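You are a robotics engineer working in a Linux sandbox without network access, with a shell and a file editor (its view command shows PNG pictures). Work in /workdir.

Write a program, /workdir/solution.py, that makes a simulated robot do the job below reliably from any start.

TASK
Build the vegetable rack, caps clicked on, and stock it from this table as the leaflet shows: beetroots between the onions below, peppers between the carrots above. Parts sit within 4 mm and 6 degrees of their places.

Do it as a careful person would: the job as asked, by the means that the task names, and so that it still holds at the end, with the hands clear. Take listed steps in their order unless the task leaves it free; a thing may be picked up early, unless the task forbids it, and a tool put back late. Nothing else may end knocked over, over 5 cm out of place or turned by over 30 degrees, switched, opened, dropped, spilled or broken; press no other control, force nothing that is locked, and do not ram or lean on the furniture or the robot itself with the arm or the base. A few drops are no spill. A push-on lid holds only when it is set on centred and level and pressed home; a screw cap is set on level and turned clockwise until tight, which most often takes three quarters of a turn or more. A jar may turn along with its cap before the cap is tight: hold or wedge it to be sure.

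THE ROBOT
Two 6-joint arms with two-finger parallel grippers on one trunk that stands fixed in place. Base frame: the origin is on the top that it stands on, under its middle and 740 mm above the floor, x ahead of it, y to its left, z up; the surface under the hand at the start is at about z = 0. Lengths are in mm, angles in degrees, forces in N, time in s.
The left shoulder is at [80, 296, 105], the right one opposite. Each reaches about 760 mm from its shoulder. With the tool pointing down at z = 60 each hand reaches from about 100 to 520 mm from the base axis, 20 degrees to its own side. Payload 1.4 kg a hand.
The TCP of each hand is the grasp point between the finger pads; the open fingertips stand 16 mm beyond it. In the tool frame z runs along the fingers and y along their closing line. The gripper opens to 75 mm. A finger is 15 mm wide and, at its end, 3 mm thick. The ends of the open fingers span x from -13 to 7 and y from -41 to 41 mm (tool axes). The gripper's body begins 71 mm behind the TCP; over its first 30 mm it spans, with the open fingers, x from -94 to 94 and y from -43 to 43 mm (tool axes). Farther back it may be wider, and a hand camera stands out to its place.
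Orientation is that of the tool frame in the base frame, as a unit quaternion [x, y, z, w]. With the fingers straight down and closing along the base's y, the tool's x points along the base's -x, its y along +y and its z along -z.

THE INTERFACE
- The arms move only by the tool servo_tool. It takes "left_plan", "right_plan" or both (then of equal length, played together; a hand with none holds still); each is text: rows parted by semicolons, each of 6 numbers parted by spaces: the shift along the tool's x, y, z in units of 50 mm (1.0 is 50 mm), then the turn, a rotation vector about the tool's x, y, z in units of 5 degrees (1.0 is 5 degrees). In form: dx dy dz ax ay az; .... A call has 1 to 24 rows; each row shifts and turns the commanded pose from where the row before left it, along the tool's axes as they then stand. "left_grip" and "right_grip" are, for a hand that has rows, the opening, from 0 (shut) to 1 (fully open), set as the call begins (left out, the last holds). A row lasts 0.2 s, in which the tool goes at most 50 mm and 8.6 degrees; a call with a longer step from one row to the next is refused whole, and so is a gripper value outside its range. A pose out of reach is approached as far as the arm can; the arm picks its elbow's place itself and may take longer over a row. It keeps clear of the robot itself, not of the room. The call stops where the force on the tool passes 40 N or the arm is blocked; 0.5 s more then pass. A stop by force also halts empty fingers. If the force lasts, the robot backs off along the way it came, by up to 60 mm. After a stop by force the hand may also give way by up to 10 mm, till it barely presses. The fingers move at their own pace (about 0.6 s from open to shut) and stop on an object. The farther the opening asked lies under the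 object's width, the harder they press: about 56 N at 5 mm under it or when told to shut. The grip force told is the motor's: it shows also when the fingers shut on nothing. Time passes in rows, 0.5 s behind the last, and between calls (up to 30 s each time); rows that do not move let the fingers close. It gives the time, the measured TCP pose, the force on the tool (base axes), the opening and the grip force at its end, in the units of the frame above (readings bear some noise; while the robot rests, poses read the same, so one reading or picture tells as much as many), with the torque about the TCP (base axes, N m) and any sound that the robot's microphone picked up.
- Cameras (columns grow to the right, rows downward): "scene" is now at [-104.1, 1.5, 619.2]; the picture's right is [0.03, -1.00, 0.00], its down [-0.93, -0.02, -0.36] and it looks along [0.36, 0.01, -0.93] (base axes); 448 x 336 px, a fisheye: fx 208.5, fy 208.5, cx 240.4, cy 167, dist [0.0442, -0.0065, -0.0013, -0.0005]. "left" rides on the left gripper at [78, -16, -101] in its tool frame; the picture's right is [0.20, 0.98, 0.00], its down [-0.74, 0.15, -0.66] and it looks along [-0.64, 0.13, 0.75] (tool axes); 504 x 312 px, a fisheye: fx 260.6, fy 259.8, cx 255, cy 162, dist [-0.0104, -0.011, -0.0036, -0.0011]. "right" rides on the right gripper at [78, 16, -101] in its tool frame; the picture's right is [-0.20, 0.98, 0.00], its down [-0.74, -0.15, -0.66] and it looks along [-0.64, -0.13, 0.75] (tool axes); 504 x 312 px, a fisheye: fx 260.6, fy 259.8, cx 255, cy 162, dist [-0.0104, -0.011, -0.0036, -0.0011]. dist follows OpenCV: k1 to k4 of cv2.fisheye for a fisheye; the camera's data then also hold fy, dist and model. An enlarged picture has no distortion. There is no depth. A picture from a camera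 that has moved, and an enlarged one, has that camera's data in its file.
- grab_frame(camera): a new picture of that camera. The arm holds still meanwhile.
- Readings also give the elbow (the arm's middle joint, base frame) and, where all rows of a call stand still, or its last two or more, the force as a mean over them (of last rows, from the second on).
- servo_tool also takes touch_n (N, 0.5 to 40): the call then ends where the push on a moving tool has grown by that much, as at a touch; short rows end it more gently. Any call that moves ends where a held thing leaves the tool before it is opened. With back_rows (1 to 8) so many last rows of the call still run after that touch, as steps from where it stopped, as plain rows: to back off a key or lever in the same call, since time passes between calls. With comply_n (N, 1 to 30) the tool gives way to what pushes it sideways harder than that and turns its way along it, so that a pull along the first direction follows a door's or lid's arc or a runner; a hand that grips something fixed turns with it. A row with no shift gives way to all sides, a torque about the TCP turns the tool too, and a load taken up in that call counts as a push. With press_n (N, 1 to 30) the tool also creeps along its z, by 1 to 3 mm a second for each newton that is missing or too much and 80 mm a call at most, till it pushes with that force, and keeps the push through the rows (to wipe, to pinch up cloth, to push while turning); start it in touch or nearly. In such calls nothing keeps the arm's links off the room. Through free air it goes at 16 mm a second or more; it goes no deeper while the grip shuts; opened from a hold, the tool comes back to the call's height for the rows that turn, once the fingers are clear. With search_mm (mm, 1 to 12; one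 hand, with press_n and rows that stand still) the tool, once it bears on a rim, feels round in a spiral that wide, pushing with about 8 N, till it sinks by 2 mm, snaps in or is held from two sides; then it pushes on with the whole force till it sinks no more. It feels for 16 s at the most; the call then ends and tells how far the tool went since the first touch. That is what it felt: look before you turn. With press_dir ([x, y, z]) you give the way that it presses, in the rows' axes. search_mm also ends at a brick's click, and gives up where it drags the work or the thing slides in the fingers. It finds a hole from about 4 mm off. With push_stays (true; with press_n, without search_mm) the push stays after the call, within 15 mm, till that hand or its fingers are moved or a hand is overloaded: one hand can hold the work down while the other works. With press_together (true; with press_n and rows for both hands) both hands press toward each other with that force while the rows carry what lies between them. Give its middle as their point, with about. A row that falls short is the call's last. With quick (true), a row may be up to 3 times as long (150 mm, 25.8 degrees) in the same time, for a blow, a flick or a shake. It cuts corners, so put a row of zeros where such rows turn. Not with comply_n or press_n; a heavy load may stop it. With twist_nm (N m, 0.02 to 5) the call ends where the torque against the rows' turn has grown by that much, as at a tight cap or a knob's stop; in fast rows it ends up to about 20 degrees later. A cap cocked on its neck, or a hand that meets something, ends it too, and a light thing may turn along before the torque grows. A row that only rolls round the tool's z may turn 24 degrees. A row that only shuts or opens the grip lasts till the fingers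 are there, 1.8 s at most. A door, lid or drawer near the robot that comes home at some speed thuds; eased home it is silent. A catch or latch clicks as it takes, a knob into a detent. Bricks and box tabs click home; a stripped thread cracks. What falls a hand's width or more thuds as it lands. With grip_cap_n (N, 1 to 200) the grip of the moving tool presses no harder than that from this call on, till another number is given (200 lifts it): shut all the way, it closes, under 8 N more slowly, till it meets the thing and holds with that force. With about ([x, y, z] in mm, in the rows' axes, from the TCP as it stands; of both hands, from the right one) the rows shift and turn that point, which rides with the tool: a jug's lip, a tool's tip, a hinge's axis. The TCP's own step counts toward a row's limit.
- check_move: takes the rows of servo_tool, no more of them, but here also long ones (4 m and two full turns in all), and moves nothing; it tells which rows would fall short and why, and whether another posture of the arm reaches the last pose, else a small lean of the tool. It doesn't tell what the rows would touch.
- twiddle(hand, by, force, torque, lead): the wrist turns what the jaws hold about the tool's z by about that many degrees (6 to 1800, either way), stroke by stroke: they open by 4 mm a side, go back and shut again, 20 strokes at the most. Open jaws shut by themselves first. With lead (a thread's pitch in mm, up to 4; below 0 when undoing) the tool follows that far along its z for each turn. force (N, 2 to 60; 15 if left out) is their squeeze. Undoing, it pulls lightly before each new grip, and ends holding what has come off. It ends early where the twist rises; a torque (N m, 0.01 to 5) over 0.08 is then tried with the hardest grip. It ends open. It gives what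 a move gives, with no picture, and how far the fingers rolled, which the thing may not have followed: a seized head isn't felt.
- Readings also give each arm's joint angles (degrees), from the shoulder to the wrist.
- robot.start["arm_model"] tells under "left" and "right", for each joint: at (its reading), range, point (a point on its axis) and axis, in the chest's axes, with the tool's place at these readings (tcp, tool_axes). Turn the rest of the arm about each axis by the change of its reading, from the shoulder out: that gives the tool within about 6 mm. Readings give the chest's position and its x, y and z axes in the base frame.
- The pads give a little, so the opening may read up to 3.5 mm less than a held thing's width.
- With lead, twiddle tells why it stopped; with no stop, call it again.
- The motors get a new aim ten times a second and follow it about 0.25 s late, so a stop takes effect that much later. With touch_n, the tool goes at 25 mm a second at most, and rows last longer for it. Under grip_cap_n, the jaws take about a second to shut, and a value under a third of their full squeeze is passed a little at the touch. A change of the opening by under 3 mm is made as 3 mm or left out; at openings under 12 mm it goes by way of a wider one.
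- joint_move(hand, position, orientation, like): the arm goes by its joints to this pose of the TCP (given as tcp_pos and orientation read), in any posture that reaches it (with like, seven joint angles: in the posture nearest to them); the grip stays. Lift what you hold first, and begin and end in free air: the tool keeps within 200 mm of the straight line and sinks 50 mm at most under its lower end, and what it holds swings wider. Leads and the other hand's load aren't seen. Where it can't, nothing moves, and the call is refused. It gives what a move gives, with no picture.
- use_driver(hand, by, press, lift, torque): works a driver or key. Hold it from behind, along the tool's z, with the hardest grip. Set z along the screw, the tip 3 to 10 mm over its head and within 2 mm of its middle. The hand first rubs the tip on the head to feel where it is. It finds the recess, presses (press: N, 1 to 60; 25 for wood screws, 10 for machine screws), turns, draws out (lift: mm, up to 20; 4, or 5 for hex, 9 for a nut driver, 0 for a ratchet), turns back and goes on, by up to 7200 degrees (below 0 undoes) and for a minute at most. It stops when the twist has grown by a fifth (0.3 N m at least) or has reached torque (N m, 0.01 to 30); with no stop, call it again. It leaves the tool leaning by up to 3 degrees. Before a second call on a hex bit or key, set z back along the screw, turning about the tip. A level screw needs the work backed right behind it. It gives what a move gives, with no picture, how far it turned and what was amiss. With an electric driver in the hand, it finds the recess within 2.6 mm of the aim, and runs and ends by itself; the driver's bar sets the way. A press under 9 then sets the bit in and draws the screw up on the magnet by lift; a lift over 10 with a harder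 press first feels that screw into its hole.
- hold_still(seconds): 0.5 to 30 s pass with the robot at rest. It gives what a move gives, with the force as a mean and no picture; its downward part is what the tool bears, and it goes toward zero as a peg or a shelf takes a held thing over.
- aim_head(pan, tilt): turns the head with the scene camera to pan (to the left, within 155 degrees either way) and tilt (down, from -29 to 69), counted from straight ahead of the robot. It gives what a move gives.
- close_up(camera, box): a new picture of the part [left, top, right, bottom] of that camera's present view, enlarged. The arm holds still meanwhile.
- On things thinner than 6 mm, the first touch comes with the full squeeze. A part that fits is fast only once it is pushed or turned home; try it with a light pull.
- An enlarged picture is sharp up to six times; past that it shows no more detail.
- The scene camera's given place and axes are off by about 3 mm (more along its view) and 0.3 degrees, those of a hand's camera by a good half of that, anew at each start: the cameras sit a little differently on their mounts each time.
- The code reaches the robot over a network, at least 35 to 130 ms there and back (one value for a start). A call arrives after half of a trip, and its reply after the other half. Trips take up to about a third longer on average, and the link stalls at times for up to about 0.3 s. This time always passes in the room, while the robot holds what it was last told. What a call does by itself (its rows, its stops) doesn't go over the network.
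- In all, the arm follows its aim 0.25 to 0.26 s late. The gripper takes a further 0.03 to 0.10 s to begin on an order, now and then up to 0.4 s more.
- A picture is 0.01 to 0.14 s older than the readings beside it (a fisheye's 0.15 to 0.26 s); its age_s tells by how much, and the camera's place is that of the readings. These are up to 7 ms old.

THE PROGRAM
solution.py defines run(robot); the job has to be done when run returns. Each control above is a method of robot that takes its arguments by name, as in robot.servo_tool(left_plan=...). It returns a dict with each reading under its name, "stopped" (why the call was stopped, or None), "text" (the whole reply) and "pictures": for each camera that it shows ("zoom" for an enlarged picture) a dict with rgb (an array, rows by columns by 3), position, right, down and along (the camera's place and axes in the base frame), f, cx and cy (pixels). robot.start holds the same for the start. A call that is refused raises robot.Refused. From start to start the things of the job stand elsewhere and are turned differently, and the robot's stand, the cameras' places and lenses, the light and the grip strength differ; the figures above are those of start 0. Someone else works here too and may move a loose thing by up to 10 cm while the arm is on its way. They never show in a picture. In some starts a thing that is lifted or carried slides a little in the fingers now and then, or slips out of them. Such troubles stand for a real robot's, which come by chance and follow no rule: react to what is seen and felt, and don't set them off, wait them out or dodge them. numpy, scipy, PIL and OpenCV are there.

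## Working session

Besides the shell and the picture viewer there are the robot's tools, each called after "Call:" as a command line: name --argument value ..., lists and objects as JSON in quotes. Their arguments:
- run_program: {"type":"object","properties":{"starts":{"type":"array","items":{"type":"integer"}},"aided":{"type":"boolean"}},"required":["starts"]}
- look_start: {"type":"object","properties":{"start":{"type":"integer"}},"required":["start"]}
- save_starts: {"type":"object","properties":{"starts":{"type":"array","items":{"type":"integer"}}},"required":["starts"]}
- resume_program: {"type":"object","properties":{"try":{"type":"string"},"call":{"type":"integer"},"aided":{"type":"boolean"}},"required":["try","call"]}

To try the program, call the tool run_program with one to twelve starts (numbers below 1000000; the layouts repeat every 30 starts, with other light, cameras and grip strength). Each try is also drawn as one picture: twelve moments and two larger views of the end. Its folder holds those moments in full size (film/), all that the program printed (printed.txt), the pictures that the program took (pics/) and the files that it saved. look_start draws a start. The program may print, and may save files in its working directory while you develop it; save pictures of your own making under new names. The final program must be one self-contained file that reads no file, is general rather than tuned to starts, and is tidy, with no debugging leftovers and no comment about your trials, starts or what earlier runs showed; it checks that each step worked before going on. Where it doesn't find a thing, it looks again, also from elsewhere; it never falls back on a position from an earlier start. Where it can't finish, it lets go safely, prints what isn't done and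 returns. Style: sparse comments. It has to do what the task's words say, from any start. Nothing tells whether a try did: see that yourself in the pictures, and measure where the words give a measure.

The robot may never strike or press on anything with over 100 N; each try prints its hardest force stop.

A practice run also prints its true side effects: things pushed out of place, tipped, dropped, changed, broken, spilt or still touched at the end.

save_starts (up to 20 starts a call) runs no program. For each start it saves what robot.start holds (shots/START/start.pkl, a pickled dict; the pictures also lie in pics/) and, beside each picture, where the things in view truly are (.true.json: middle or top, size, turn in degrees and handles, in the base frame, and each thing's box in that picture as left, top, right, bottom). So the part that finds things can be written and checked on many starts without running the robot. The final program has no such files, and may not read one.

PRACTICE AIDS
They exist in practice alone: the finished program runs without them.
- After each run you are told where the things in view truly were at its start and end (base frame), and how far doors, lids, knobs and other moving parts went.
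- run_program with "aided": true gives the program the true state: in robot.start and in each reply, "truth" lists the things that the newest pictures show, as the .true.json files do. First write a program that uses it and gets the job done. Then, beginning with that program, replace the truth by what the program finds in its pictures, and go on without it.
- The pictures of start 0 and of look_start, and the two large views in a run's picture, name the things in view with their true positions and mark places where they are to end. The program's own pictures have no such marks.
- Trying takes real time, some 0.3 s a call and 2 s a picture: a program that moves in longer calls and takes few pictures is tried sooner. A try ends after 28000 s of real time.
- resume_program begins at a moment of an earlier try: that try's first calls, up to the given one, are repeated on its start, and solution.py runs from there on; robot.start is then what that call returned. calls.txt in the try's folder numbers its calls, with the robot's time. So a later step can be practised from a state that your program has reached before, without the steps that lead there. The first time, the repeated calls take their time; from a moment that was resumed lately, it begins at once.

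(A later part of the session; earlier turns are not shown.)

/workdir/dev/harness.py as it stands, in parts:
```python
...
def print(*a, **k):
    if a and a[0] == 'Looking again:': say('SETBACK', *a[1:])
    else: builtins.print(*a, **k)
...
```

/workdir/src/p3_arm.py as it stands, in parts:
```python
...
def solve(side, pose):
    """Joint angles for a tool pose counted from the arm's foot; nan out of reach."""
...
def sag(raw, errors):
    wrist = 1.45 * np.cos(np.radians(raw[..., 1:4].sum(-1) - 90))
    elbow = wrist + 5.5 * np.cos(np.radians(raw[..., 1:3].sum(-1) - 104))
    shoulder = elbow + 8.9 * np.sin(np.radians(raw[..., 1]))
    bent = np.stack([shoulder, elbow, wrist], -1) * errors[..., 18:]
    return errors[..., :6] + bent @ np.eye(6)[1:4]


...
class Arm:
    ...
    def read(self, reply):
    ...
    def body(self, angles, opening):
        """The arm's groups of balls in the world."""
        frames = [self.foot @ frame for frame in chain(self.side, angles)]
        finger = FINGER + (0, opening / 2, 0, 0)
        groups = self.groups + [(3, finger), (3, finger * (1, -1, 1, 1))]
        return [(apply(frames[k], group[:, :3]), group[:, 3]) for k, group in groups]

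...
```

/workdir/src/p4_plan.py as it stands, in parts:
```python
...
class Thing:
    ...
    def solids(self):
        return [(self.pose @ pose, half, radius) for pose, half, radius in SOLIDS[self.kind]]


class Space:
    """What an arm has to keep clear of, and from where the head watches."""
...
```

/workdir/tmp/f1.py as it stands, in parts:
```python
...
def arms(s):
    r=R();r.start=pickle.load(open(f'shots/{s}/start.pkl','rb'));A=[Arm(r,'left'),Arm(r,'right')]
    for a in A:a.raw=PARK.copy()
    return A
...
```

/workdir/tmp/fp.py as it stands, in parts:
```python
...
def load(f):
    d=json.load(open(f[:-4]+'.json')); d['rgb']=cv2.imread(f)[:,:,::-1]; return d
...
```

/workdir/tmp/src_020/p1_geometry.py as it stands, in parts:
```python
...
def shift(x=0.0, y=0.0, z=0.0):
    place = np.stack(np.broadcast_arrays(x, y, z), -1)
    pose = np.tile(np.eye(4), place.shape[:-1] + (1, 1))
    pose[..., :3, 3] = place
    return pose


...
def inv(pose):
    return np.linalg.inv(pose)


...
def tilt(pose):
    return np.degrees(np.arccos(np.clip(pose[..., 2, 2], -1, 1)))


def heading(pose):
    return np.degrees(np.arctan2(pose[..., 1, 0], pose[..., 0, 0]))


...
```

View /workdir/tmp/m.png

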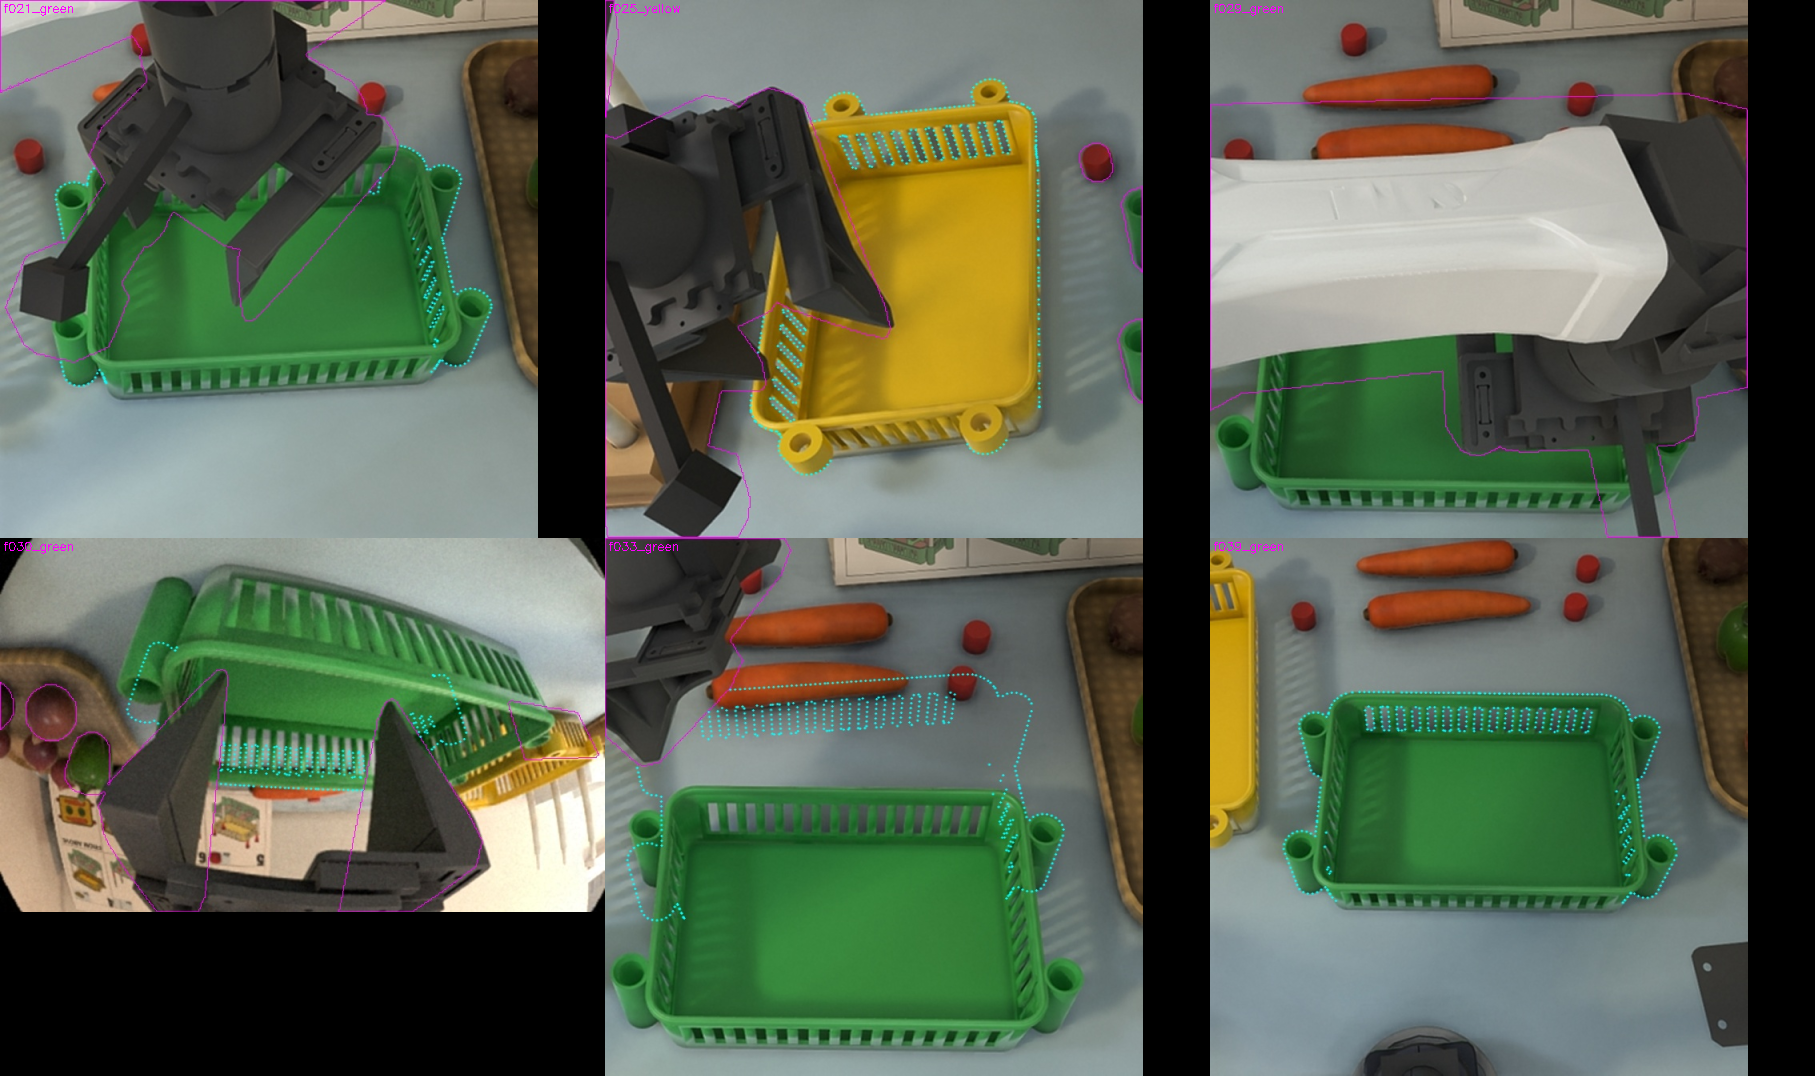

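```bash
cd /workdir; cat > tmp/lag.py <<'E'
import sys,pickle,glob
for f in sorted(glob.glob('/workdir/src/p*.py')): exec(open(f).read())
np.set_printoptions(precision=2,suppress=True,linewidth=200,formatter={'float':lambda v:'%6.2f'%v})
L=pickle.load(open(f'/workdir/runs/{sys.argv[1]}/log.pkl','rb'));a,b=int(sys.argv[2]),int(sys.argv[3])
prev={}
for i,(n,name,kw,r,aims) in enumerate(L):
    if name in('servo_tool','joint_move') and a<=n<=b:
        h='left' if 'left_plan' in kw or kw.get('hand')=='left' else 'right';side=1 if h=='left' else -1
        aim=L[i+1][4][0 if h=='left' else 1] if i+1<len(L) else None
        if aim is None: continue
        foot=shift(60,300*side);qa=solve(side,inv(foot)@aim)
        pose=shift(*r[h+'_tcp_pos']);pose[:3,:3]=Rotation.from_quat(r[h+'_orientation']).as_matrix()
        q=solve(side,inv(foot)@pose);pa,pq=prev.get(h,(qa,q));prev[h]=qa,q
        print(n,h[0],'%2d'%(kw.get(h+'_plan','').count(';')+1),'daim',np.clip(qa-pa,-99,99),'aim-q',qa-q,'xyz',(aim-pose)[:3,3],'F',np.array(r[h+'_ft_force']).round(0).astype(int),r['stopped'] or '')
E
python3 tmp/lag.py 021_start0 18 34; echo; python3 tmp/lag.py 021_start0 146 202
```

```text
19 l 15 daim [  0.00   0.00   0.00   0.00   0.00   0.00] aim-q [  0.26   0.58  -0.84   0.97   0.09   0.51] xyz [ -0.79  -1.97  -1.28] F [-1  2 -2] 
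20 l 17 daim [ 19.13  33.50 -12.12  42.67   0.45   4.87] aim-q [  0.29   0.51  -0.29   0.38   0.14   0.12] xyz [ -1.53  -0.58  -1.95] F [ 0  3 -1] 
23 l  9 daim [-27.19 -29.70  28.80 -10.07  -8.02   5.17] aim-q [ -0.34  -0.33   0.32  -0.34  -0.28   0.50] xyz [  0.49   0.38   0.48] F [ 2 -3  2] 
24 l  8 daim [-21.40 -32.88  31.01  -3.35  -7.18   7.83] aim-q [ -0.68  -0.18   0.42  -0.29  -0.73  -0.12] xyz [  0.14   0.11  -0.83] F [2 0 3] 
27 l  8 daim [ 43.69  41.48 -42.79  17.39  22.63  33.77] aim-q [  0.29   0.85  -1.05   0.66   0.32   0.44] xyz [  0.43  -2.07   0.38] F [-2  4 -3] 
28 l 10 daim [ 25.73  35.35 -21.31  -2.47  15.49  21.66] aim-q [  0.40   1.00  -0.93  -0.09   0.56   0.33] xyz [ -0.76  -4.28  -2.92] F [ 0  6 -2] 
31 l 13 daim [-14.13 -11.24   4.67   2.54 -17.26 -58.63] aim-q [ -0.18  -0.73   0.19   0.49  -0.29  -0.37] xyz [ -0.64   3.13   3.98] F [ 2 -7  2] 
32 l 19 daim [-31.23  -4.61   8.96  -4.20 -35.29 -93.68] aim-q [ -0.18  -0.90   0.57  -0.29  -0.45  -0.32] xyz [ -0.77   0.49   3.38] F [ 3 -3  1] 

146 l 20 daim [  0.00   0.00   0.00   0.00   0.00   0.00] aim-q [  0.25  -0.01   0.03   1.17   0.38   0.63] xyz [ -3.08  -1.09  -3.93] F [ 2 -2  2] 
147 l  5 daim [ -3.11  -3.83   6.29  15.06  -0.36   0.19] aim-q [  0.83   0.29  -0.06   0.96   0.51   0.58] xyz [ -2.39  -1.96  -2.45] F [1 0 2] 
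149 l  7 daim [  0.50  -2.64  12.30  -9.96   0.86   0.34] aim-q [  0.04   0.14   0.11  -0.22   0.18   0.02] xyz [  0.58   0.58  -0.56] F [0 0 1] 
150 l  7 daim [ -0.64   0.65   5.77  -5.37  -0.87  -0.90] aim-q [ -0.27  -0.12   1.68  -1.43  -0.33  -0.28] xyz [  1.34   0.49  -7.21] F [ 0 -3  3] 
151 l  3 daim [  0.20  -1.07   0.00   0.00   0.34   0.37] aim-q [  0.02  -0.48   1.67  -1.39  -0.12   0.08] xyz [  1.30  -0.10  -6.23] F [1 1 2] 
152 l  3 daim [ -0.00   0.58   0.40  -0.40  -0.42  -0.00] aim-q [  0.02   0.11   2.04  -1.78  -0.54   0.08] xyz [  2.48  -1.02  -9.37] F [-1  1  2] 
153 l  3 daim [ -0.00   0.00   0.40  -0.40  -0.12  -0.00] aim-q [ -0.04   0.16   2.34  -2.12  -0.70   0.04] xyz [  3.10  -1.08 -10.64] F [0 2 2] 
154 l  3 daim [  0.00   0.53   0.30  -0.40  -0.13   0.00] aim-q [ -0.49   0.69   2.21  -2.11  -0.98  -0.24] xyz [  3.27  -0.26 -11.33] F [1 4 2] 
155 l  3 daim [ -0.25   0.11   0.00  -0.12  -0.23  -0.40] aim-q [ -0.80   0.82   2.18  -2.22  -1.25  -0.68] xyz [  3.61   0.36 -11.28] F [0 2 2] 
156 l  1 daim [  0.00   0.00   0.00   0.00   0.00  -0.00] aim-q [ -0.48   0.71   2.18  -2.21  -1.09  -0.54] xyz [  3.71  -0.24 -10.98] F [ 0 -1  1] 
157 l  1 daim [  0.00   0.00   0.00   0.00   0.00  -0.00] aim-q [ -0.48   0.71   2.18  -2.21  -1.09  -0.54] xyz [  3.71  -0.24 -10.98] F [ 0 -1  2] 
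158 l  9 daim [  0.25   4.52 -13.73   8.86   0.67   0.46] aim-q [ -0.47   0.38   1.33  -1.14  -1.05  -0.59] xyz [  2.71  -0.41  -6.71] F [ 0  0 -4] 
159 l  5 daim [ 14.00   8.07 -19.50  11.16   1.52   0.92] aim-q [ -1.58  -0.33   1.96  -1.18  -1.85  -1.30] xyz [  1.50   0.56  -7.75] F [-1  2 -4] 
160 l 16 daim [ 31.64  40.60 -32.39  -6.78 -14.67 -14.21] aim-q [ -0.36   0.00   1.90  -2.09  -1.92  -1.18] xyz [  3.04  -4.37  -6.25] F [-2  2 -4] 
161 l 21 daim [ 36.43  37.39 -33.98  -2.03  -8.08 -12.41] aim-q [  0.07  -2.03   5.84  -3.90  -1.63  -0.58] xyz [ -4.25  -2.38  -7.85] F [ 1 -2  2] 
166 l  3 daim [  0.44  -2.41   5.04  -3.31  -0.76  -0.06] aim-q [  0.16  -2.60   3.92  -3.00  -1.58  -0.42] xyz [ -5.90  -0.80   6.14] F [ 4 -7  5] 
167 l  3 daim [ -0.31  -0.40   0.40  -0.39  -0.41   0.41] aim-q [ -0.06  -2.41   3.54  -2.86  -1.81  -0.04] xyz [ -4.69  -0.63   6.66] F [ 3 -5  2] 
168 l  3 daim [ -0.00  -0.40   0.40  -0.40  -0.40  -0.00] aim-q [ -0.10  -2.75   4.00  -3.06  -2.09  -0.09] xyz [ -5.42   0.03   7.41] F [ 1 -2  0] 
169 l  3 daim [ -0.00  -0.27   0.16  -0.36  -0.29  -0.41] aim-q [ -0.11  -3.05   4.62  -3.42  -1.92  -0.32] xyz [ -4.82   0.57   6.98] F [ 0  1 -4] 
170 l  3 daim [ -0.00  -0.00  -0.00  -0.00  -0.00   0.84] aim-q [ -0.12  -2.61   4.27  -3.05  -1.53   0.04] xyz [ -3.96   0.83   4.21] F [ 5 -9  5] 
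173 l  3 daim [ -0.34  -0.09   0.41  -0.38   0.80  -0.83] aim-q [ -0.22  -2.27   3.90  -2.84  -0.96  -0.53] xyz [ -0.83   1.08   2.62] F [ 1  0 -2] 
174 l  3 daim [  0.52  -0.00  -0.00  -0.00  -0.74  -0.08] aim-q [  0.07  -2.56   4.46  -3.28  -1.48  -0.34] xyz [ -4.96  -0.26   3.08] F [-1  2 -4] 
175 l  3 daim [ -0.47   0.00   0.00   0.00   0.73   0.66] aim-q [ -0.17  -2.27   3.87  -2.91  -0.92   0.06] xyz [ -1.49   0.67   2.94] F [ 3 -5  2] 
176 l  3 daim [  0.37   0.00  -0.00  -0.00  -0.74  -0.57] aim-q [ -0.02  -2.11   3.78  -2.81  -1.60  -0.35] xyz [ -4.34  -0.37   2.28] F [ 0  0 -2] 
177 l  3 daim [ -0.31  -0.00  -0.00  -0.00   0.71   0.27] aim-q [ -0.15  -2.21   3.96  -2.97  -0.97  -0.12] xyz [ -1.59   0.41   2.07] F [-1  3 -4] 
180 l  3 daim [ -0.10  -0.07  -0.11   0.24  -0.82  -0.20] aim-q [ -0.27  -2.26   3.87  -2.74  -1.61  -0.14] xyz [ -2.67   1.05   2.94] F [-1  2 -3] 
181 l  3 daim [ -0.11  -0.00  -0.00  -0.00   0.75   0.00] aim-q [ -0.25  -2.23   5.45  -3.76  -0.88  -0.12] xyz [ -0.33   0.53  -5.21] F [-2  3 -3] 
182 l  3 daim [  0.32   5.51 -12.18   8.38   2.91   0.45] aim-q [ -0.12  -2.69   7.17  -4.11  -0.96   0.05] xyz [ -1.76  -0.30  -8.84] F [-2  6 -4] 
183 l 23 daim [-25.78 -40.51  28.46 -41.67   8.87   7.48] aim-q [ -1.32  -1.99   4.31  -4.08  -1.57   1.29] xyz [  2.15   4.54  -0.24] F [ 0 -1 -2] 
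184 l 17 daim [-17.75 -37.41  30.42 -30.43   9.35  16.48] aim-q [ -4.94  -1.17   3.25  -2.36  -3.30   4.31] xyz [  4.83   5.95  -7.87] F [1 0 2] 
194 l 15 daim [ 18.27  29.17 -22.73  28.80  -5.42 -13.02] aim-q [ -1.19  -0.88   3.13  -2.14  -2.43   0.49] xyz [  2.69  -0.92  -8.28] F [ 0  2 -2] 
195 l 21 daim [ 20.22  40.43 -29.14  44.43 -15.97 -10.11] aim-q [ -0.02  -2.17   6.20  -3.57  -1.89  -0.58] xyz [ -4.68  -1.49  -9.27] F [ 2 -3  3] 
196 l  5 daim [  5.03   6.42  -1.12  -4.90   1.41  -1.32] aim-q [  0.23  -0.89   4.07  -3.33  -0.76  -0.55] xyz [ -2.02  -4.85  -9.11] F [2 0 1] 
201 l  3 daim [ -0.17  -0.09  -0.05  -0.85  -0.46  -0.05] aim-q [  0.13  -1.71   4.62  -3.44  -1.12  -0.51] xyz [ -3.08  -2.88  -4.71] F [0 0 0] 
202 l  3 daim [  0.25  -0.40   0.40  -0.41  -0.40  -0.14] aim-q [  0.15  -2.33   6.00  -3.82  -1.47  -0.33] xyz [ -5.22  -1.40  -6.37] F [ 4 -8  6] 
```

```bash
cd /workdir; cat > tmp/txt.py <<'E'
import sys,pickle,re,glob,collections
C=collections.Counter();ex={}
for d in sorted(glob.glob('/workdir/runs/'+sys.argv[1])):
    L=pickle.load(open(d+'/log.pkl','rb'))
    for n,name,kw,r,aims in L:
        for line in r.get('text','').split('\n'):
            k=re.sub(r'-?\d+(\.\d+)?','#',line)[:130];C[k]+=1;ex.setdefault(k,[]).append((d.split('start')[-1],n))
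for k,v in C.most_common(): print(v,k,ex[k][:6] if v<300 else '')
E
python3 tmp/txt.py '021_*'; python3 - <<'E'
import pickle
L=pickle.load(open('/workdir/runs/021_start0/log.pkl','rb'))
for n,name,kw,r,aims in L[149:151]: print(n,r['text'])
E
```

```text
3147 clock: # 
3147 left_tcp_pos: [#, #, #] 
3147 left_orientation: [#, #, #, #] 
3147 left_ft_force: [#, #, #] 
3147 left_moment: [#, #, #] 
3147 left_opening: # 
3147 left_grasp_force: # 
3147 left_joint angles: [#, #, #, #, #, #, #] 
3147 left_elbow: [#, #, #] 
3147 right_tcp_pos: [#, #, #] 
3147 right_orientation: [#, #, #, #] 
3147 right_ft_force: [#, #, #] 
3147 right_moment: [#, #, #] 
3147 right_opening: # 
3147 right_grasp_force: # 
3147 right_joint angles: [#, #, #, #, #, #, #] 
3147 right_elbow: [#, #, #] 
3147 chest position: [#, #, #] 
3147 chest axes: [[#, #, #], [#, #, #], [#, #, #]] 
3147 head pan, tilt: [#, #] 
1710 right joints allow a turn about the tool's z of: [#, #] 
1413 left joints allow a turn about the tool's z of: [#, #] 
1298 # times; it has an f, cx and cy of its own 
659 taken 
446 left_mean force: [#, #, #] 
446 right_mean force: [#, #, #] 
27 heard: snap [('18', 325), ('18', 359), ('18', 399), ('18', 435), ('2', 503), ('2', 537)]
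2 right hand out of reach, approached as far as the arm can: row # (row #: joint # at its end (# is at the shoulder); short by # mm  [('2', 629), ('2', 630)]
2 the right forearm leant on something, up to # N [('23', 575), ('23', 576)]
1 left hand out of reach, approached as far as the arm can: row # (row #: the arm would meet the robot's body; short by # mm and # d [('0', 150)]
1 left hand out of reach, approached as far as the arm can: row # (row #: joint # at its end (# is at the shoulder); short by # mm a [('18', 437)]
150 clock: 248.5
left_tcp_pos: [224.5, 351.4, 140.6]
left_orientation: [-0.16, 0.923, 0.054, 0.345]
left_ft_force: [0.2, -2.7, 2.7]
left_moment: [-0.04, 0.08, 0.05]
left_opening: 42.1
left_grasp_force: 0.1
left_joint angles: [-16.7, -52.5, 0.0, 136.5, 55.1, 91.4, 2.5]
left_elbow: [-121.3, 245.9, 266.0]
left hand out of reach, approached as far as the arm can: row 5 (row 5: the arm would meet the robot's body; short by 4.0 mm and 0.0 degrees)
right_tcp_pos: [290.1, -200.7, 609.4]
right_orientation: [-0.085, 0.447, 0.187, 0.87]
right_ft_force: [0.4, 0.5, 1.5]
right_moment: [-0.04, 0.03, -0.03]
right_opening: 37.4
right_grasp_force: 0.0
right_joint angles: [23.5, -36.7, 0.0, 92.2, -1.2, 90.4, 1.0]
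right_elbow: [-66.9, -354.8, 316.9]
left joints allow a turn about the tool's z of: [0.0, -130.0]
chest position: [-0.1, -0.1, 105.0]
chest axes: [[1.0, 0.0, 0.0], [0.0, 1.0, 0.0], [0.0, 0.0, 1.0]]
head pan, tilt: [-6.0, 56.0]
151 clock: 249.7
left_tcp_pos: [224.0, 351.9, 142.5]
left_orientation: [-0.161, 0.921, 0.056, 0.351]
left_ft_force: [0.9, 0.9, 2.4]
left_moment: [0.0, 0.05, -0.03]
left_opening: 42.1
left_grasp_force: 0.1
left_joint angles: [-16.7, -53.1, 0.0, 136.5, 55.0, 91.5, 2.6]
left_elbow: [-123.0, 244.8, 263.9]
right_tcp_pos: [290.2, -200.7, 609.4]
right_orientation: [-0.085, 0.447, 0.187, 0.87]
right_ft_force: [1.0, 0.2, 0.6]
right_moment: [-0.07, 0.03, -0.02]
right_opening: 37.4
right_grasp_force: 0.0
right_joint angles: [23.5, -36.7, 0.0, 92.2, -1.2, 90.4, 1.0]
right_elbow: [-66.9, -354.8, 316.9]
left joints allow a turn about the tool's z of: [0.0, -130.0]
chest position: [-0.1, -0.1, 105.0]
chest axes: [[1.0, 0.0, 0.0], [0.0, 1.0, 0.0], [0.0, 0.0, 1.0]]
head pan, tilt: [-6.0, 56.0]
```

```bash
cd /workdir; cat > tmp/txt2.py <<'E'
import sys,pickle,re,glob
for f in sorted(glob.glob('/workdir/src/p*.py')): exec(open(f).read())
np.set_printoptions(precision=1,suppress=True,linewidth=200)
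for d in sorted(glob.glob('/workdir/runs/'+sys.argv[1]+'/log.pkl')):
    L=pickle.load(open(d,'rb'))
    for i,(n,name,kw,r,aims) in enumerate(L):
        for line in r.get('text','').split('\n'):
            if 'reach' in line or 'leant' in line:
                h='left' if 'left' in line else 'right'
                try: aim=solve(1 if h=='left' else -1,inv(shift(60,300 if h=='left' else -300))@L[i+1][4][h=='right'])
                except Exception: aim=None
                print(d.split('/')[-2],n,line[:220],r[h+'_joint angles'],'aim',aim,r[h+'_elbow'],r[h+'_tcp_pos'])
E
python3 tmp/txt2.py '0[12]*'; python3 - <<'E'
import pickle
s=pickle.load(open('/workdir/shots/0/start.pkl','rb'))
for k,v in s['arm_model']['left'].items(): print(k,v)
E
```

```text
012_start0 3 left hand out of reach, approached as far as the arm can: row 14 (row 14: the arm can't take that pose from this posture; short by 21.0 mm and 3.0 degrees) [-13.7, -36.6, 0.0, 66.6, 47.6, 75.7, 6.4] aim [-180.    -8.5   67.1 -118.4   90.   180. ] [-73.0, 267.2, 317.0] [237.1, 296.2, 566.3]
018_start0 473 left hand out of reach, approached as far as the arm can: row 2 (row 2: joint 4 at its end (1 is at the shoulder); short by 3.0 mm and 1.0 degrees) [38.6, 27.2, 0.0, 48.0, 87.5, 81.4, -0.4] aim [38.6 28.9 44.3 90.3 81.8 -0.3] [170.1, 211.9, 339.9] [350.1, 36.7, 219.9]
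021_start0 150 left hand out of reach, approached as far as the arm can: row 5 (row 5: the arm would meet the robot's body; short by 4.0 mm and 0.0 degrees) [-16.7, -52.5, 0.0, 136.5, 55.1, 91.4, 2.5] aim [-17.  -52.5 138.1  53.6  91.    2.2] [-121.3, 245.9, 266.0] [224.5, 351.4, 140.6]
021_start18 437 left hand out of reach, approached as far as the arm can: row 2 (row 2: joint 4 at its end (1 is at the shoulder); short by 4.0 mm and 1.0 degrees) [26.3, -45.8, 0.0, 117.9, 72.2, 74.2, -18.0] aim [ 24.9 -43.3 124.4  90.7  76.8 -19.2] [-91.9, 375.0, 289.0] [180.2, 204.5, 203.7]
021_start2 629 right hand out of reach, approached as far as the arm can: row 3 (row 3: joint 4 at its end (1 is at the shoulder); short by 7.0 mm and 2.0 degrees) [57.4, -53.0, 0.0, 121.3, 73.7, 121.0, 35.7] aim [ 58.6 -51.5 127.4  89.8 112.8  36.5] [-43.0, -460.8, 263.9] [182.4, -226.3, 206.8]
021_start2 630 right hand out of reach, approached as far as the arm can: row 2 (row 2: joint 4 at its end (1 is at the shoulder); short by 7.0 mm and 2.0 degrees) [55.5, -53.0, 0.0, 121.3, 73.1, 119.5, 34.1] aim [ 58.6 -51.1 128.6  93.5 111.3  36.3] [-48.0, -457.1, 263.9] [183.8, -227.0, 207.1]
021_start23 575 the right forearm leant on something, up to 6 N [41.6, 56.0, 0.0, 33.2, 59.9, 78.4, -42.3] aim [ 41.7  57.2  32.1  61.1  79.2 -42.7] [238.9, -141.1, 253.0] [490.7, 88.1, 90.6]
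021_start23 576 the right forearm leant on something, up to 7 N [43.7, 41.5, 0.0, 32.0, 74.6, 87.8, -26.6] aim [ 44.   39.9  32.6  74.4  88.2 -26.2] [201.1, -165.1, 303.1] [435.7, 40.1, 204.8]
at [11.79, 25.03, 0.0, 75.26, 80.49, 89.48, 11.73]
range [[-148.0, 173.0], [-88.0, 118.0], [0.0, 0.0], [2.0, 175.0], [-88.0, 88.0], [2.0, 178.0], [-118.0, 118.0]]
point [[60.0, 300.0, -40.9], [79.6, 295.9, 0.0], [79.6, 295.9, 0.0], [188.9, 273.1, 239.2], [435.4, 221.6, 254.5], [473.1, 213.8, 180.0], [433.9, 221.6, 145.3]]
axis [[0.0, 0.0, -1.0], [0.2043, 0.9789, 0.0], [0.0, 0.0, 0.0], [0.2043, 0.9789, 0.0], [0.2043, 0.9789, 0.0], [0.9788, -0.2043, -0.0135], [0.0151, 0.0061, 0.9999]]
slides [False, False, False, False, False, False, False]
tcp [387.9, 220.9, 14.9]
tool_axes [[-0.9999, 0.001, 0.0151], [0.0009, 1.0, -0.0061], [-0.0151, -0.0061, -0.9999]]
```

```bash
cd /workdir; awk -F'[][ ]' '$2>=560 && $2<=590' runs/021_start23/log.txt | cut -c1-200 | grep -vE "^\[[0-9]+ [0-9]+s\]    (onion|carrot|cap|post|pepper|beetroot|tray|room|holder) " | head -50; python3 tmp/lag.py 021_start23 570 590; ls runs/021_start23/pics | sed -n '200,203p'; ls runs/021_start23/f57*
```

```text
[561 822s]    fingers 33.0 -> 33.5 0.0
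[562 825s]    slide z270 err [ 1.8  0.8 -0.4  0.1 -0.2 -0.5] F [-1.2 -1.6 -4.2] open 33.5
[563 825s]    fit cap cam448 m1.00 (89.4 -68.9 188.9 h6.6 t1.3) moved [ 0.8  0.7  0.2 -1.4  0.   0. ] sd [0.7 0.4 1.4 0.6 0.9 1. ]
[563 825s] PLACED cap (89.4 -68.9 188.9 h6.6 t1.3) local [0.8 0.6 0.2] misfit 0.26 TRUE None
[563 825s] SNAP 563
[563 825s] TAKE right cap (439.7 96.3 0.0 h0.0 t0.0) -> (77.2 29.8 188.9 h96.5 t0.2) slot cost 2.9 7.4 pitch 65 65 [ 47  52  54  53  77 -31] [91  3 83 70 88 -5]
[563 825s]    route right 3 1.4s
[567 835s]    fit cap cam504 m1.00 (438.1 98.2 -0.1 h0.0 t0.1) moved [-1.5  1.9 -0.1  0.   0.1 -0. ] sd [1.5 1.9 0.4 0.3 0.3 0. ]
[567 835s]    recheck cap (438.1 98.2 -0.1 h0.0 t0.1) None
[568 837s]    slide z40 err [ 0.   0.4 -1.7  0.  -0.1 -0.1] F [-8.  -8.8 -1.9] open 42.5
[569 839s]    slide z20 err [ 2.5  2.2  1.7  0.3 -0.2  0. ] F [ 0.7 -0.9  0.6] open 42.5
[571 842s]    settle err [-0.3 -0.5 -2.  -0.2  0.3 -0. ] F [-2.7 -2.  -0.7]
[573 844s]    fingers 0 -> 21.5 51.9
[574 846s]    slide z58 err [ 2.3  2.   2.9  0.5 -0.5 -0.1] F [-10.8 -12.2  -3.9] open 21.5 part [2.5 2.1 3. ]
[574 846s] SNAP 574
[574 846s]    route right 4 1.3s
[579 858s]    fit yellow cam448 m0.57 (208.9 -5.6 128.3 h6.5 t0.5) moved [ 0.2 -0.3  1.1 -0.1 -0.3 -0. ] sd [0.6 0.4 0.8 0.4 0.4 0.1]
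[580 858s]    fit yellow cam504 m0.91 (209.4 -5.7 127.3 h6.4 t0.2) moved [ 0.5 -0.1 -1.  -0.1  0.2 -0.1] sd [0.2 0.3 0.3 0.1 0.1 0.1]
[580 858s]    fit yellow cam504 m0.92 (209.2 -5.9 127.0 h6.6 t0.4) moved [-0.2 -0.2 -0.2  0.3  0.5  0.2] sd [0.2 0.6 0.7 0.6 0.2 0.3]
[580 858s]    learn right 15 miss [-2.4  1.3 -0.  -0.3 -0.7 -0.1] tcp moved [-0.3 -0.1  0. ] left [-1.9  1.3 -0.  -0.3 -0.6 -0.1]
[581 858s]    fit cap cam504 m0.63 (80.8 35.3 214.2 h96.5 t0.8) moved [-0.5 -0.1 -1.2 -0.6 -0.1  0.1] sd [0.5 1.9 1.1 1.8 0.9 1. ]
[581 858s]    fit yellow cam504 m0.91 (209.2 -5.9 127.6 h6.4 t0.3) moved [ 0.2 -0.3 -0.7 -0.   0.2 -0.1] sd [0.2 0.3 0.3 0.1 0.1 0.1]
[582 858s]    fit cap cam448 m0.00 (80.2 35.3 214.6 h96.6 t1.0) moved [0. 0. 0. 0. 0. 0.] sd [0.7 2.  1.3 1.8 0.9 1. ]
[582 858s]    gauge (80.2 35.3 214.6 h96.6 t1.0) grip moved [-0.9 -0.1 -0.9 -0.5 -0.3  0.2] TRUE None (array([ 3.3,  0.6, -1.3]),)
[587 865s]    settle err [ 0.6  0.6 -0.5  0.   0.  -0.1] F [-0.4 -2.8 -3.4] part [ 0.6  0.6 -0.5]
[588 865s]    fit cap cam504 m0.63 (77.9 31.2 205.4 h96.4 t0.6) moved [-0.7  0.7 -1.  -0.   0.3  0.1] sd [0.5 1.9 1.1 1.9 0.9 1. ]
[588 865s]    fit yellow cam504 m0.91 (210.3 -5.9 127.9 h6.3 t0.3) moved [ 1.4 -0.3 -0.4 -0.   0.1 -0.2] sd [0.2 0.3 0.3 0.1 0.1 0.1]
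[589 865s]    fit cap cam448 m0.00 (76.3 31.0 205.6 h96.6 t0.5) moved [0. 0. 0. 0. 0. 0.] sd [0.7 2.  1.3 1.9 0.9 1. ]
[589 865s]    gauge (76.3 31.0 205.6 h96.6 t0.5) grip moved [-2.3 -0.4 -1.   0.   0.2  0.4] TRUE None (array([ 3.3,  0.6, -1.3]),)
570 r  3 daim [  0.00   0.00   0.00   0.00   0.00   0.00] aim-q [  0.11  -1.30   1.38  -0.33   0.32   0.01] xyz [ -2.00  -1.84   4.68] F [7 6 2] 
571 r  3 daim [  0.25  -0.40   0.40   0.29  -0.86  -0.00] aim-q [  0.29  -1.17   0.85  -0.10  -0.41  -0.03] xyz [ -4.14   1.46   6.28] F [-3 -2 -1] 
572 r  1 daim [  0.00  -0.00   0.00  -0.00   0.00   0.00] aim-q [  0.27  -1.21   1.00  -0.20  -0.42  -0.04] xyz [ -4.14   1.26   5.98] F [0 0 0] 
573 r  1 daim [  0.00  -0.00   0.00  -0.00   0.00   0.00] aim-q [  0.27  -1.24   1.05  -0.22  -0.42  -0.05] xyz [ -4.14   1.16   5.98] F [ 0 -1  0] 
574 r  6 daim [ -0.23   2.41 -12.17  10.36   0.38   0.06] aim-q [  0.04   0.07   0.52   0.31  -0.13  -0.06] xyz [ -2.65  -1.63  -4.11] F [-11 -12  -4] 
575 r  3 daim [ -4.55   4.21 -10.18   5.00   2.59 -11.57] aim-q [  0.13   1.12  -0.96   1.11   0.83  -0.39] xyz [ -0.44  -2.20  -7.07] F [-13 -11  -5] 
576 r 10 daim [  2.28 -17.29   0.52  13.26   9.04  16.51] aim-q [  0.29  -1.64   0.84  -0.38   0.31   0.44] xyz [ -3.49  -0.70   9.95] F [8 6 6] 
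577 r 18 daim [ 29.92 -28.21  20.90 -15.12   2.01  14.88] aim-q [  0.40  -0.28  -0.90   0.65  -0.02   0.43] xyz [ -4.11  -1.76   5.90] F [1 4 5] 
578 r 12 daim [ 16.37  -6.56  20.13   9.55  -2.74   5.69] aim-q [  0.69  -0.31  -0.17   0.96   0.06   0.60] xyz [ -4.67  -4.26   1.26] F [1 3 2] 
583 r  3 daim [ -0.09  -1.80   4.29  -3.03  -0.72   0.40] aim-q [  0.38  -0.49  -0.14  -0.03  -0.49   0.48] xyz [ -4.19  -0.77   3.82] F [0 4 4] 
584 r  3 daim [  0.10   0.60  -1.14   0.61   0.40   0.09] aim-q [  0.50  -0.01  -1.05   0.47  -0.06   0.67] xyz [ -3.88   0.41   5.23] F [ 0 -2 -3] 
585 r  3 daim [  0.15  -0.00  -0.35   0.11   0.00   0.13] aim-q [  0.67  -0.10  -0.48   0.43  -0.02   0.80] xyz [ -4.95  -0.99   2.66] F [ 1 -3 -3] 
586 r  3 daim [  0.12   0.00   1.10  -0.26   0.00   0.13] aim-q [  0.57  -0.06  -0.33   0.42  -0.01   0.72] xyz [ -4.20  -1.16   1.61] F [1 0 0] 
587 r  3 daim [ -0.41   0.00  -0.85   0.27   0.00  -0.55] aim-q [  0.33  -0.06  -0.78   0.61   0.07   0.23] xyz [ -2.07  -0.83   3.78] F [ 0 -3 -3] 
590 r  3 daim [  0.44   1.24  -1.02   0.97   1.01   0.05] aim-q [  0.71   0.62  -1.27   1.04   0.79   0.31] xyz [ -2.50   0.14   1.79] F [ 1 -3 -4] 
261_zoom.png
262_zoom.json
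262_zoom.png
263_zoom.json
runs/021_start23/f579_yellow.jpg
```

```bash
cd /workdir; cat > tmp/st.py <<'E'
import sys,pickle,glob,io,zlib
for f in sorted(glob.glob('/workdir/src/p*.py')): exec(open(f).read())
np.set_printoptions(precision=1,suppress=True,linewidth=200)
class U(pickle.Unpickler):
    def persistent_load(s,i): return None if i in('robot','none') else globals()[i]
def load(run,n):
    S=pickle.load(open(f'/workdir/runs/{run}/states.pkl','rb'));n=max(k for k in S if k<=n)
    return U(io.BytesIO(zlib.decompress(S[n]))).load()
def short(T): return '(%.1f %.1f %.1f h%.1f t%.1f)' % (*T[:3, 3], heading(T), tilt(T))
def pitch(T): return np.degrees(np.arcsin(-T[2, 2]))
def log(run): return {n:(name,kw,r,aims) for n,name,kw,r,aims in pickle.load(open(f'/workdir/runs/{run}/log.pkl','rb'))}
E
cat > tmp/a.py <<'E'
exec(open('tmp/st.py').read())
j=load('021_start23',574);L=log('021_start23');a=j.arms[1]
for t in j.table.things: print(t.kind,short(t.pose),end='; ')
print()
for n in (566,568,569,571,574,575,576):
    r=L[n][2]
    if 'right_joint angles' not in r: continue
    raw=np.delete(r['right_joint angles'],2);q=raw+sag(raw,a.errors);print(n,raw,r['right_ft_force'],r['right_moment'])
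    for g,(c,rad) in enumerate(a.body(q,30)):
        gaps=[(Space(t.solids()).gaps(c[None],rad).min(),t.kind,t.place) for t in j.table.things]
        m=min(gaps,key=lambda x:x[0])
        if m[0]<45: print('    group',g,'%.0f'%m[0],m[1],m[2])
E
python3 tmp/a.py; ls runs/021_start23/film; grep -n "^57[0-9]" runs/021_start23/calls.txt | cut -c1-100 | head -3
```

```text
green (208.2 -5.8 0.3 h6.4 t0.0); holder (325.5 372.9 -0.1 h177.7 t0.0); yellow (208.8 -5.3 127.2 h6.5 t0.2); onion (140.1 -46.8 28.3 h-0.1 t0.1); onion (132.8 18.1 28.3 h-0.1 t0.0); onion (283.1 -30.3 28.3 h-0.1 t0.1); onion (277.9 37.8 28.4 h-0.1 t0.1); beetroot (213.1 -38.0 26.3 h-0.1 t0.0); beetroot (205.6 29.3 26.3 h-0.0 t0.0); post (76.2 30.0 17.6 h6.5 t0.2); post (328.4 58.3 11.5 h6.4 t0.6); post (87.8 -69.6 16.3 h6.5 t0.3); post (340.3 -41.5 5.9 h6.4 t0.5); pepper (294.7 -301.0 42.0 h0.0 t0.0); cap (341.1 -40.2 190.4 h6.5 t0.3); cap (89.4 -68.9 188.9 h6.6 t1.3); pepper (221.0 -484.4 42.0 h0.0 t0.0); cap (387.5 74.3 0.0 h0.0 t0.0); carrot (401.6 -75.8 13.5 h84.0 t86.0); carrot (473.3 -88.9 13.5 h-98.2 t86.0); 
566 [ 44.   45.8  52.3  53.4  75.6 -32.6] [-0.7, -1.2, -2.3] [0.13, -0.02, 0.06]
    group 6 43 post [340.3 -41.5   5.9]
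    group 7 26 post [340.3 -41.5   5.9]
    group 8 44 cap [387.5  74.3   0. ]
568 [ 45.7  48.7  54.5  47.7  76.6 -31.7] [-8.0, -8.8, -1.9] [-0.02, -0.01, 0.08]
    group 7 25 post [340.3 -41.5   5.9]
    group 8 23 cap [387.5  74.3   0. ]
569 [ 46.2  52.1  52.3  46.1  76.6 -31.3] [0.7, -0.9, 0.6] [-0.02, 0.06, 0.08]
    group 0 45 yellow [208.8  -5.3 127.2]
    group 2 32 cap [341.1 -40.2 190.4]
    group 7 29 carrot [401.6 -75.8  13.5]
    group 8 24 cap [387.5  74.3   0. ]
571 [ 46.2  51.8  53.5  45.9  76.6 -31.2] [-2.7, -2.0, -0.7] [0.01, -0.04, -0.01]
    group 2 31 cap [341.1 -40.2 190.4]
    group 7 27 carrot [401.6 -75.8  13.5]
    group 8 19 cap [387.5  74.3   0. ]
574 [ 46.2  52.9  41.7  55.8  76.7 -31.1] [-10.8, -12.2, -3.9] [0.09, -0.02, 0.1]
    group 0 42 yellow [208.8  -5.3 127.2]
    group 1 44 yellow [208.8  -5.3 127.2]
    group 7 31 post [340.3 -41.5   5.9]
    group 8 43 cap [387.5  74.3   0. ]
575 [ 41.6  56.   33.2  59.9  78.4 -42.3] [-13.1, -11.2, -5.0] [0.1, -0.03, -0.04]
    group 0 40 yellow [208.8  -5.3 127.2]
    group 1 42 yellow [208.8  -5.3 127.2]
576 [ 43.7  41.5  32.   74.6  87.8 -26.6] [8.0, 6.2, 5.5] [-0.03, 0.03, 0.06]
    group 7 41 cap [341.1 -40.2 190.4]
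00_0s.png
01_53s.png
02_114s.png
03_185s.png
04_278s.png
05_408s.png
06_559s.png
07_691s.png
08_842s.png
09_1033s.png
10_1198s.png
11_1319s.png
570:570 840.3 s servo_tool
571:571 841.5 s servo_tool
572:572 843.0 s servo_tool
```

View /workdir/runs/021_start23/film/08_842s.png

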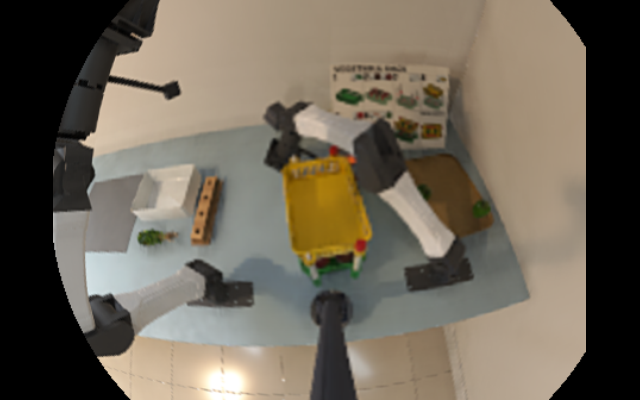

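```bash
cd /workdir; grep -E "gauge" runs/021_start23/log.txt | awk -F'[][ ]' '$2>=470 && $2<=700' | sed -E 's/grip moved.*TRUE//' | cut -c1-170; python3 - <<'E'
import pickle
L=pickle.load(open('/workdir/runs/021_start23/log.pkl','rb'))
for n,name,kw,r,aims in L[574:576]: print(n,r.keys(),r['text'][-900:])
E
```

```text
[471 694s]    gauge (208.9 -6.2 163.2 h-173.7 t0.2)  ([211.0, -5.0, 194.0], array([ 2.2,  1.2, -0.2]), 6.0, 0) (array([ 3.8,  0.8, -0.3]),)
[481 707s]    gauge (209.6 -5.4 126.7 h-173.7 t0.1)  ([212.0, -5.0, 158.0], array([2.5, 0.4, 0.3]), 6.0, 0) (array([ 3.8,  0.8, -0.3]),)
[508 744s]    gauge (338.0 -43.7 217.1 h16.4 t0.9)  None (array([ 3.2,  0.5, -0.2]),)
[512 749s]    gauge (340.5 -40.8 206.4 h16.4 t0.2)  None (array([ 3.2,  0.5, -0.2]),)
[540 795s]    gauge (89.7 -68.7 214.0 h96.3 t0.6)  None (array([ 3.3,  0.4, -0.2]),)
[547 802s]    gauge (88.1 -67.5 203.6 h96.7 t0.1)  None (array([ 3.3,  0.4, -0.2]),)
[550 804s]    gauge (87.8 -68.2 205.1 h96.5 t0.2)  None (array([ 3.3,  0.4, -0.2]),)
[582 858s]    gauge (80.2 35.3 214.6 h96.6 t1.0)  None (array([ 3.3,  0.6, -1.3]),)
[589 865s]    gauge (76.3 31.0 205.6 h96.6 t0.5)  None (array([ 3.3,  0.6, -1.3]),)
[623 924s]    gauge (324.0 58.0 217.8 h-14.1 t1.4)  ([326.0, 59.0, 226.0], array([ 2.1,  0.9, -0.8]), 2.0, 1) (array([ 3.2,  1.1, -0.1]),)
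[630 933s]    gauge (325.8 59.1 202.6 h-14.0 t1.1)  ([329.0, 60.0, 211.0], array([ 3.1,  1. , -0.6]), 2.0, 2) (array([ 3.2,  0.1, -0.1]),)
[634 936s]    gauge (327.2 58.6 205.4 h-14.1 t0.1)  ([331.0, 59.0, 213.0], array([ 3.8,  0.5, -1.4]), 2.0, 1) (array([ 3.2,  0.1, -0.1]),)
[683 1010s]    gauge (206.6 51.8 191.1 h21.2 t82.2)  ([208.0, 53.0, 191.0], array([ 1.4,  1.2, -0.1]), -176.0, 8) (array([ 3. ,  0.4, -2.3]),)
575 dict_keys(['stopped', 'text', 'clock', 'left_tcp_pos', 'left_orientation', 'left_ft_force', 'left_moment', 'left_opening', 'left_grasp_force', 'left_joint angles', 'left_elbow', 'right_tcp_pos', 'right_orientation', 'right_ft_force', 'right_moment', 'right_opening', 'right_grasp_force', 'right_joint angles', 'right_elbow', "right joints allow a turn about the tool's z of", 'the right forearm leant on something, up to 6 N', 'chest position', 'chest axes', 'head pan, tilt']) clock: 848.1
left_tcp_pos: [283.2, 206.8, 606.3]
left_orientation: [0.079, 0.448, -0.184, 0.871]
left_ft_force: [-0.6, -0.1, -0.8]
left_moment: [0.01, 0.04, -0.04]
left_opening: 30.5
left_grasp_force: 0.1
left_joint angles: [22.7, -38.6, 0.0, 93.5, -0.7, 90.5, 1.5]
left_elbow: [-73.0, 355.9, 311.2]
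right_tcp_pos: [490.7, 88.1, 90.6]
right_orientation: [-0.661, 0.695, 0.096, 0.265]
right_ft_force: [-13.1, -11.2, -5.0]
right_moment: [0.1, -0.03, -0.04]
right_opening: 21.5
right_grasp_force: 52.5
right_joint angles: [41.6, 56.0, 0.0, 33.2, 59.9, 78.4, -42.3]
right_elbow: [238.9, -141.1, 253.0]
right joints allow a turn about the tool's z of: [10.0, -70.0]
the right forearm leant on something, up to 6 N
chest position: [-0.0, 0.1, 105.0]
chest axes: [[1.0, 0.0, 0.0], [0.0, 1.0, 0.0], [0.0, 0.0, 1.0]]
head pan, tilt: [-5.9, 56.1]
576 dict_keys(['stopped', 'text', 'clock', 'left_tcp_pos', 'left_orientation', 'left_ft_force', 'left_moment', 'left_opening', 'left_grasp_force', 'left_joint angles', 'left_elbow', 'right_tcp_pos', 'right_orientation', 'right_ft_force', 'right_moment', 'right_opening', 'right_grasp_force', 'right_joint angles', 'right_elbow', "right joints allow a turn about the tool's z of", 'the right forearm leant on something, up to 7 N', 'chest position', 'chest axes', 'head pan, tilt']) clock: 850.7
left_tcp_pos: [283.2, 206.9, 606.3]
left_orientation: [0.079, 0.448, -0.184, 0.871]
left_ft_force: [0.0, 0.3, -0.1]
left_moment: [0.0, 0.05, -0.03]
left_opening: 30.5
left_grasp_force: 0.0
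left_joint angles: [22.7, -38.6, 0.0, 93.5, -0.7, 90.5, 1.5]
left_elbow: [-73.9, 356.1, 311.1]
right_tcp_pos: [435.7, 40.1, 204.8]
right_orientation: [-0.558, 0.783, 0.058, 0.269]
right_ft_force: [8.0, 6.2, 5.5]
right_moment: [-0.03, 0.03, 0.06]
right_opening: 21.5
right_grasp_force: 51.8
right_joint angles: [43.7, 41.5, 0.0, 32.0, 74.6, 87.8, -26.6]
right_elbow: [201.1, -165.1, 303.1]
right joints allow a turn about the tool's z of: [150.0, -90.0]
the right forearm leant on something, up to 7 N
chest position: [-0.0, 0.1, 105.0]
chest axes: [[1.0, 0.0, 0.0], [0.0, 1.0, 0.0], [0.0, 0.0, 1.0]]
head pan, tilt: [-5.9, 56.1]
```

```bash
cd /workdir; python3 - <<'E'
import pickle,glob
for d in sorted(glob.glob('/workdir/runs/0[12]*/log.pkl')):
    L=pickle.load(open(d,'rb'))
    for n,name,kw,r,aims in L:
        for h in('left','right'):
            if h+'_plan' in kw and r[h+'_joint angles'][3]<38: print(d.split('/')[-2],n,h,r[h+'_joint angles'],r[h+'_ft_force'],'leant' in r['text'])
E
```

```text
015_start0 50 right [77.2, 59.0, 0.0, 26.2, 33.9, 97.2, 6.5] [-0.4, -5.1, -1.8] False
015_start0 51 right [80.2, 56.8, 0.0, 30.9, 32.9, 97.3, 7.8] [0.9, 3.0, -1.2] False
021_start0 161 left [65.2, 40.2, 0.0, 34.0, 67.3, 71.6, -22.5] [1.0, -2.3, 1.6] False
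021_start0 182 left [65.4, 42.7, 0.0, 26.7, 71.3, 72.6, -22.7] [-2.5, 5.5, -4.5] False
021_start0 195 left [60.3, 33.9, 0.0, 34.8, 71.8, 70.3, -21.2] [2.5, -3.0, 3.3] False
021_start0 196 left [65.1, 39.2, 0.0, 35.3, 67.0, 70.6, -22.6] [1.6, -0.5, 1.3] False
021_start0 201 left [65.0, 39.8, 0.0, 35.1, 66.0, 70.6, -22.5] [-0.2, -0.1, 0.4] False
021_start0 202 left [65.2, 39.8, 0.0, 34.4, 65.8, 70.4, -22.9] [4.3, -8.2, 6.1] False
021_start0 203 left [65.2, 42.0, 0.0, 28.0, 71.1, 71.5, -22.8] [1.1, 0.2, 0.3] False
021_start0 217 left [65.0, 39.0, 0.0, 36.4, 65.5, 71.3, -22.7] [-2.9, 6.6, -4.1] False
021_start0 249 left [65.2, 40.5, 0.0, 31.7, 68.3, 71.9, -22.8] [-6.5, 10.6, -8.0] False
021_start0 281 left [65.2, 41.1, 0.0, 30.3, 69.0, 72.0, -22.8] [-4.2, 5.8, -5.0] False
021_start0 294 left [65.1, 40.4, 0.0, 31.5, 68.2, 72.1, -23.0] [-2.7, 6.3, -4.6] False
021_start0 308 left [65.0, 39.4, 0.0, 35.4, 65.8, 71.5, -22.7] [-0.6, -1.1, -0.1] False
021_start18 462 right [44.8, 57.6, 0.0, 31.7, 72.4, 94.9, -50.3] [-6.2, -5.9, -2.9] False
021_start23 575 right [41.6, 56.0, 0.0, 33.2, 59.9, 78.4, -42.3] [-13.1, -11.2, -5.0] True
021_start23 576 right [43.7, 41.5, 0.0, 32.0, 74.6, 87.8, -26.6] [8.0, 6.2, 5.5] True
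```

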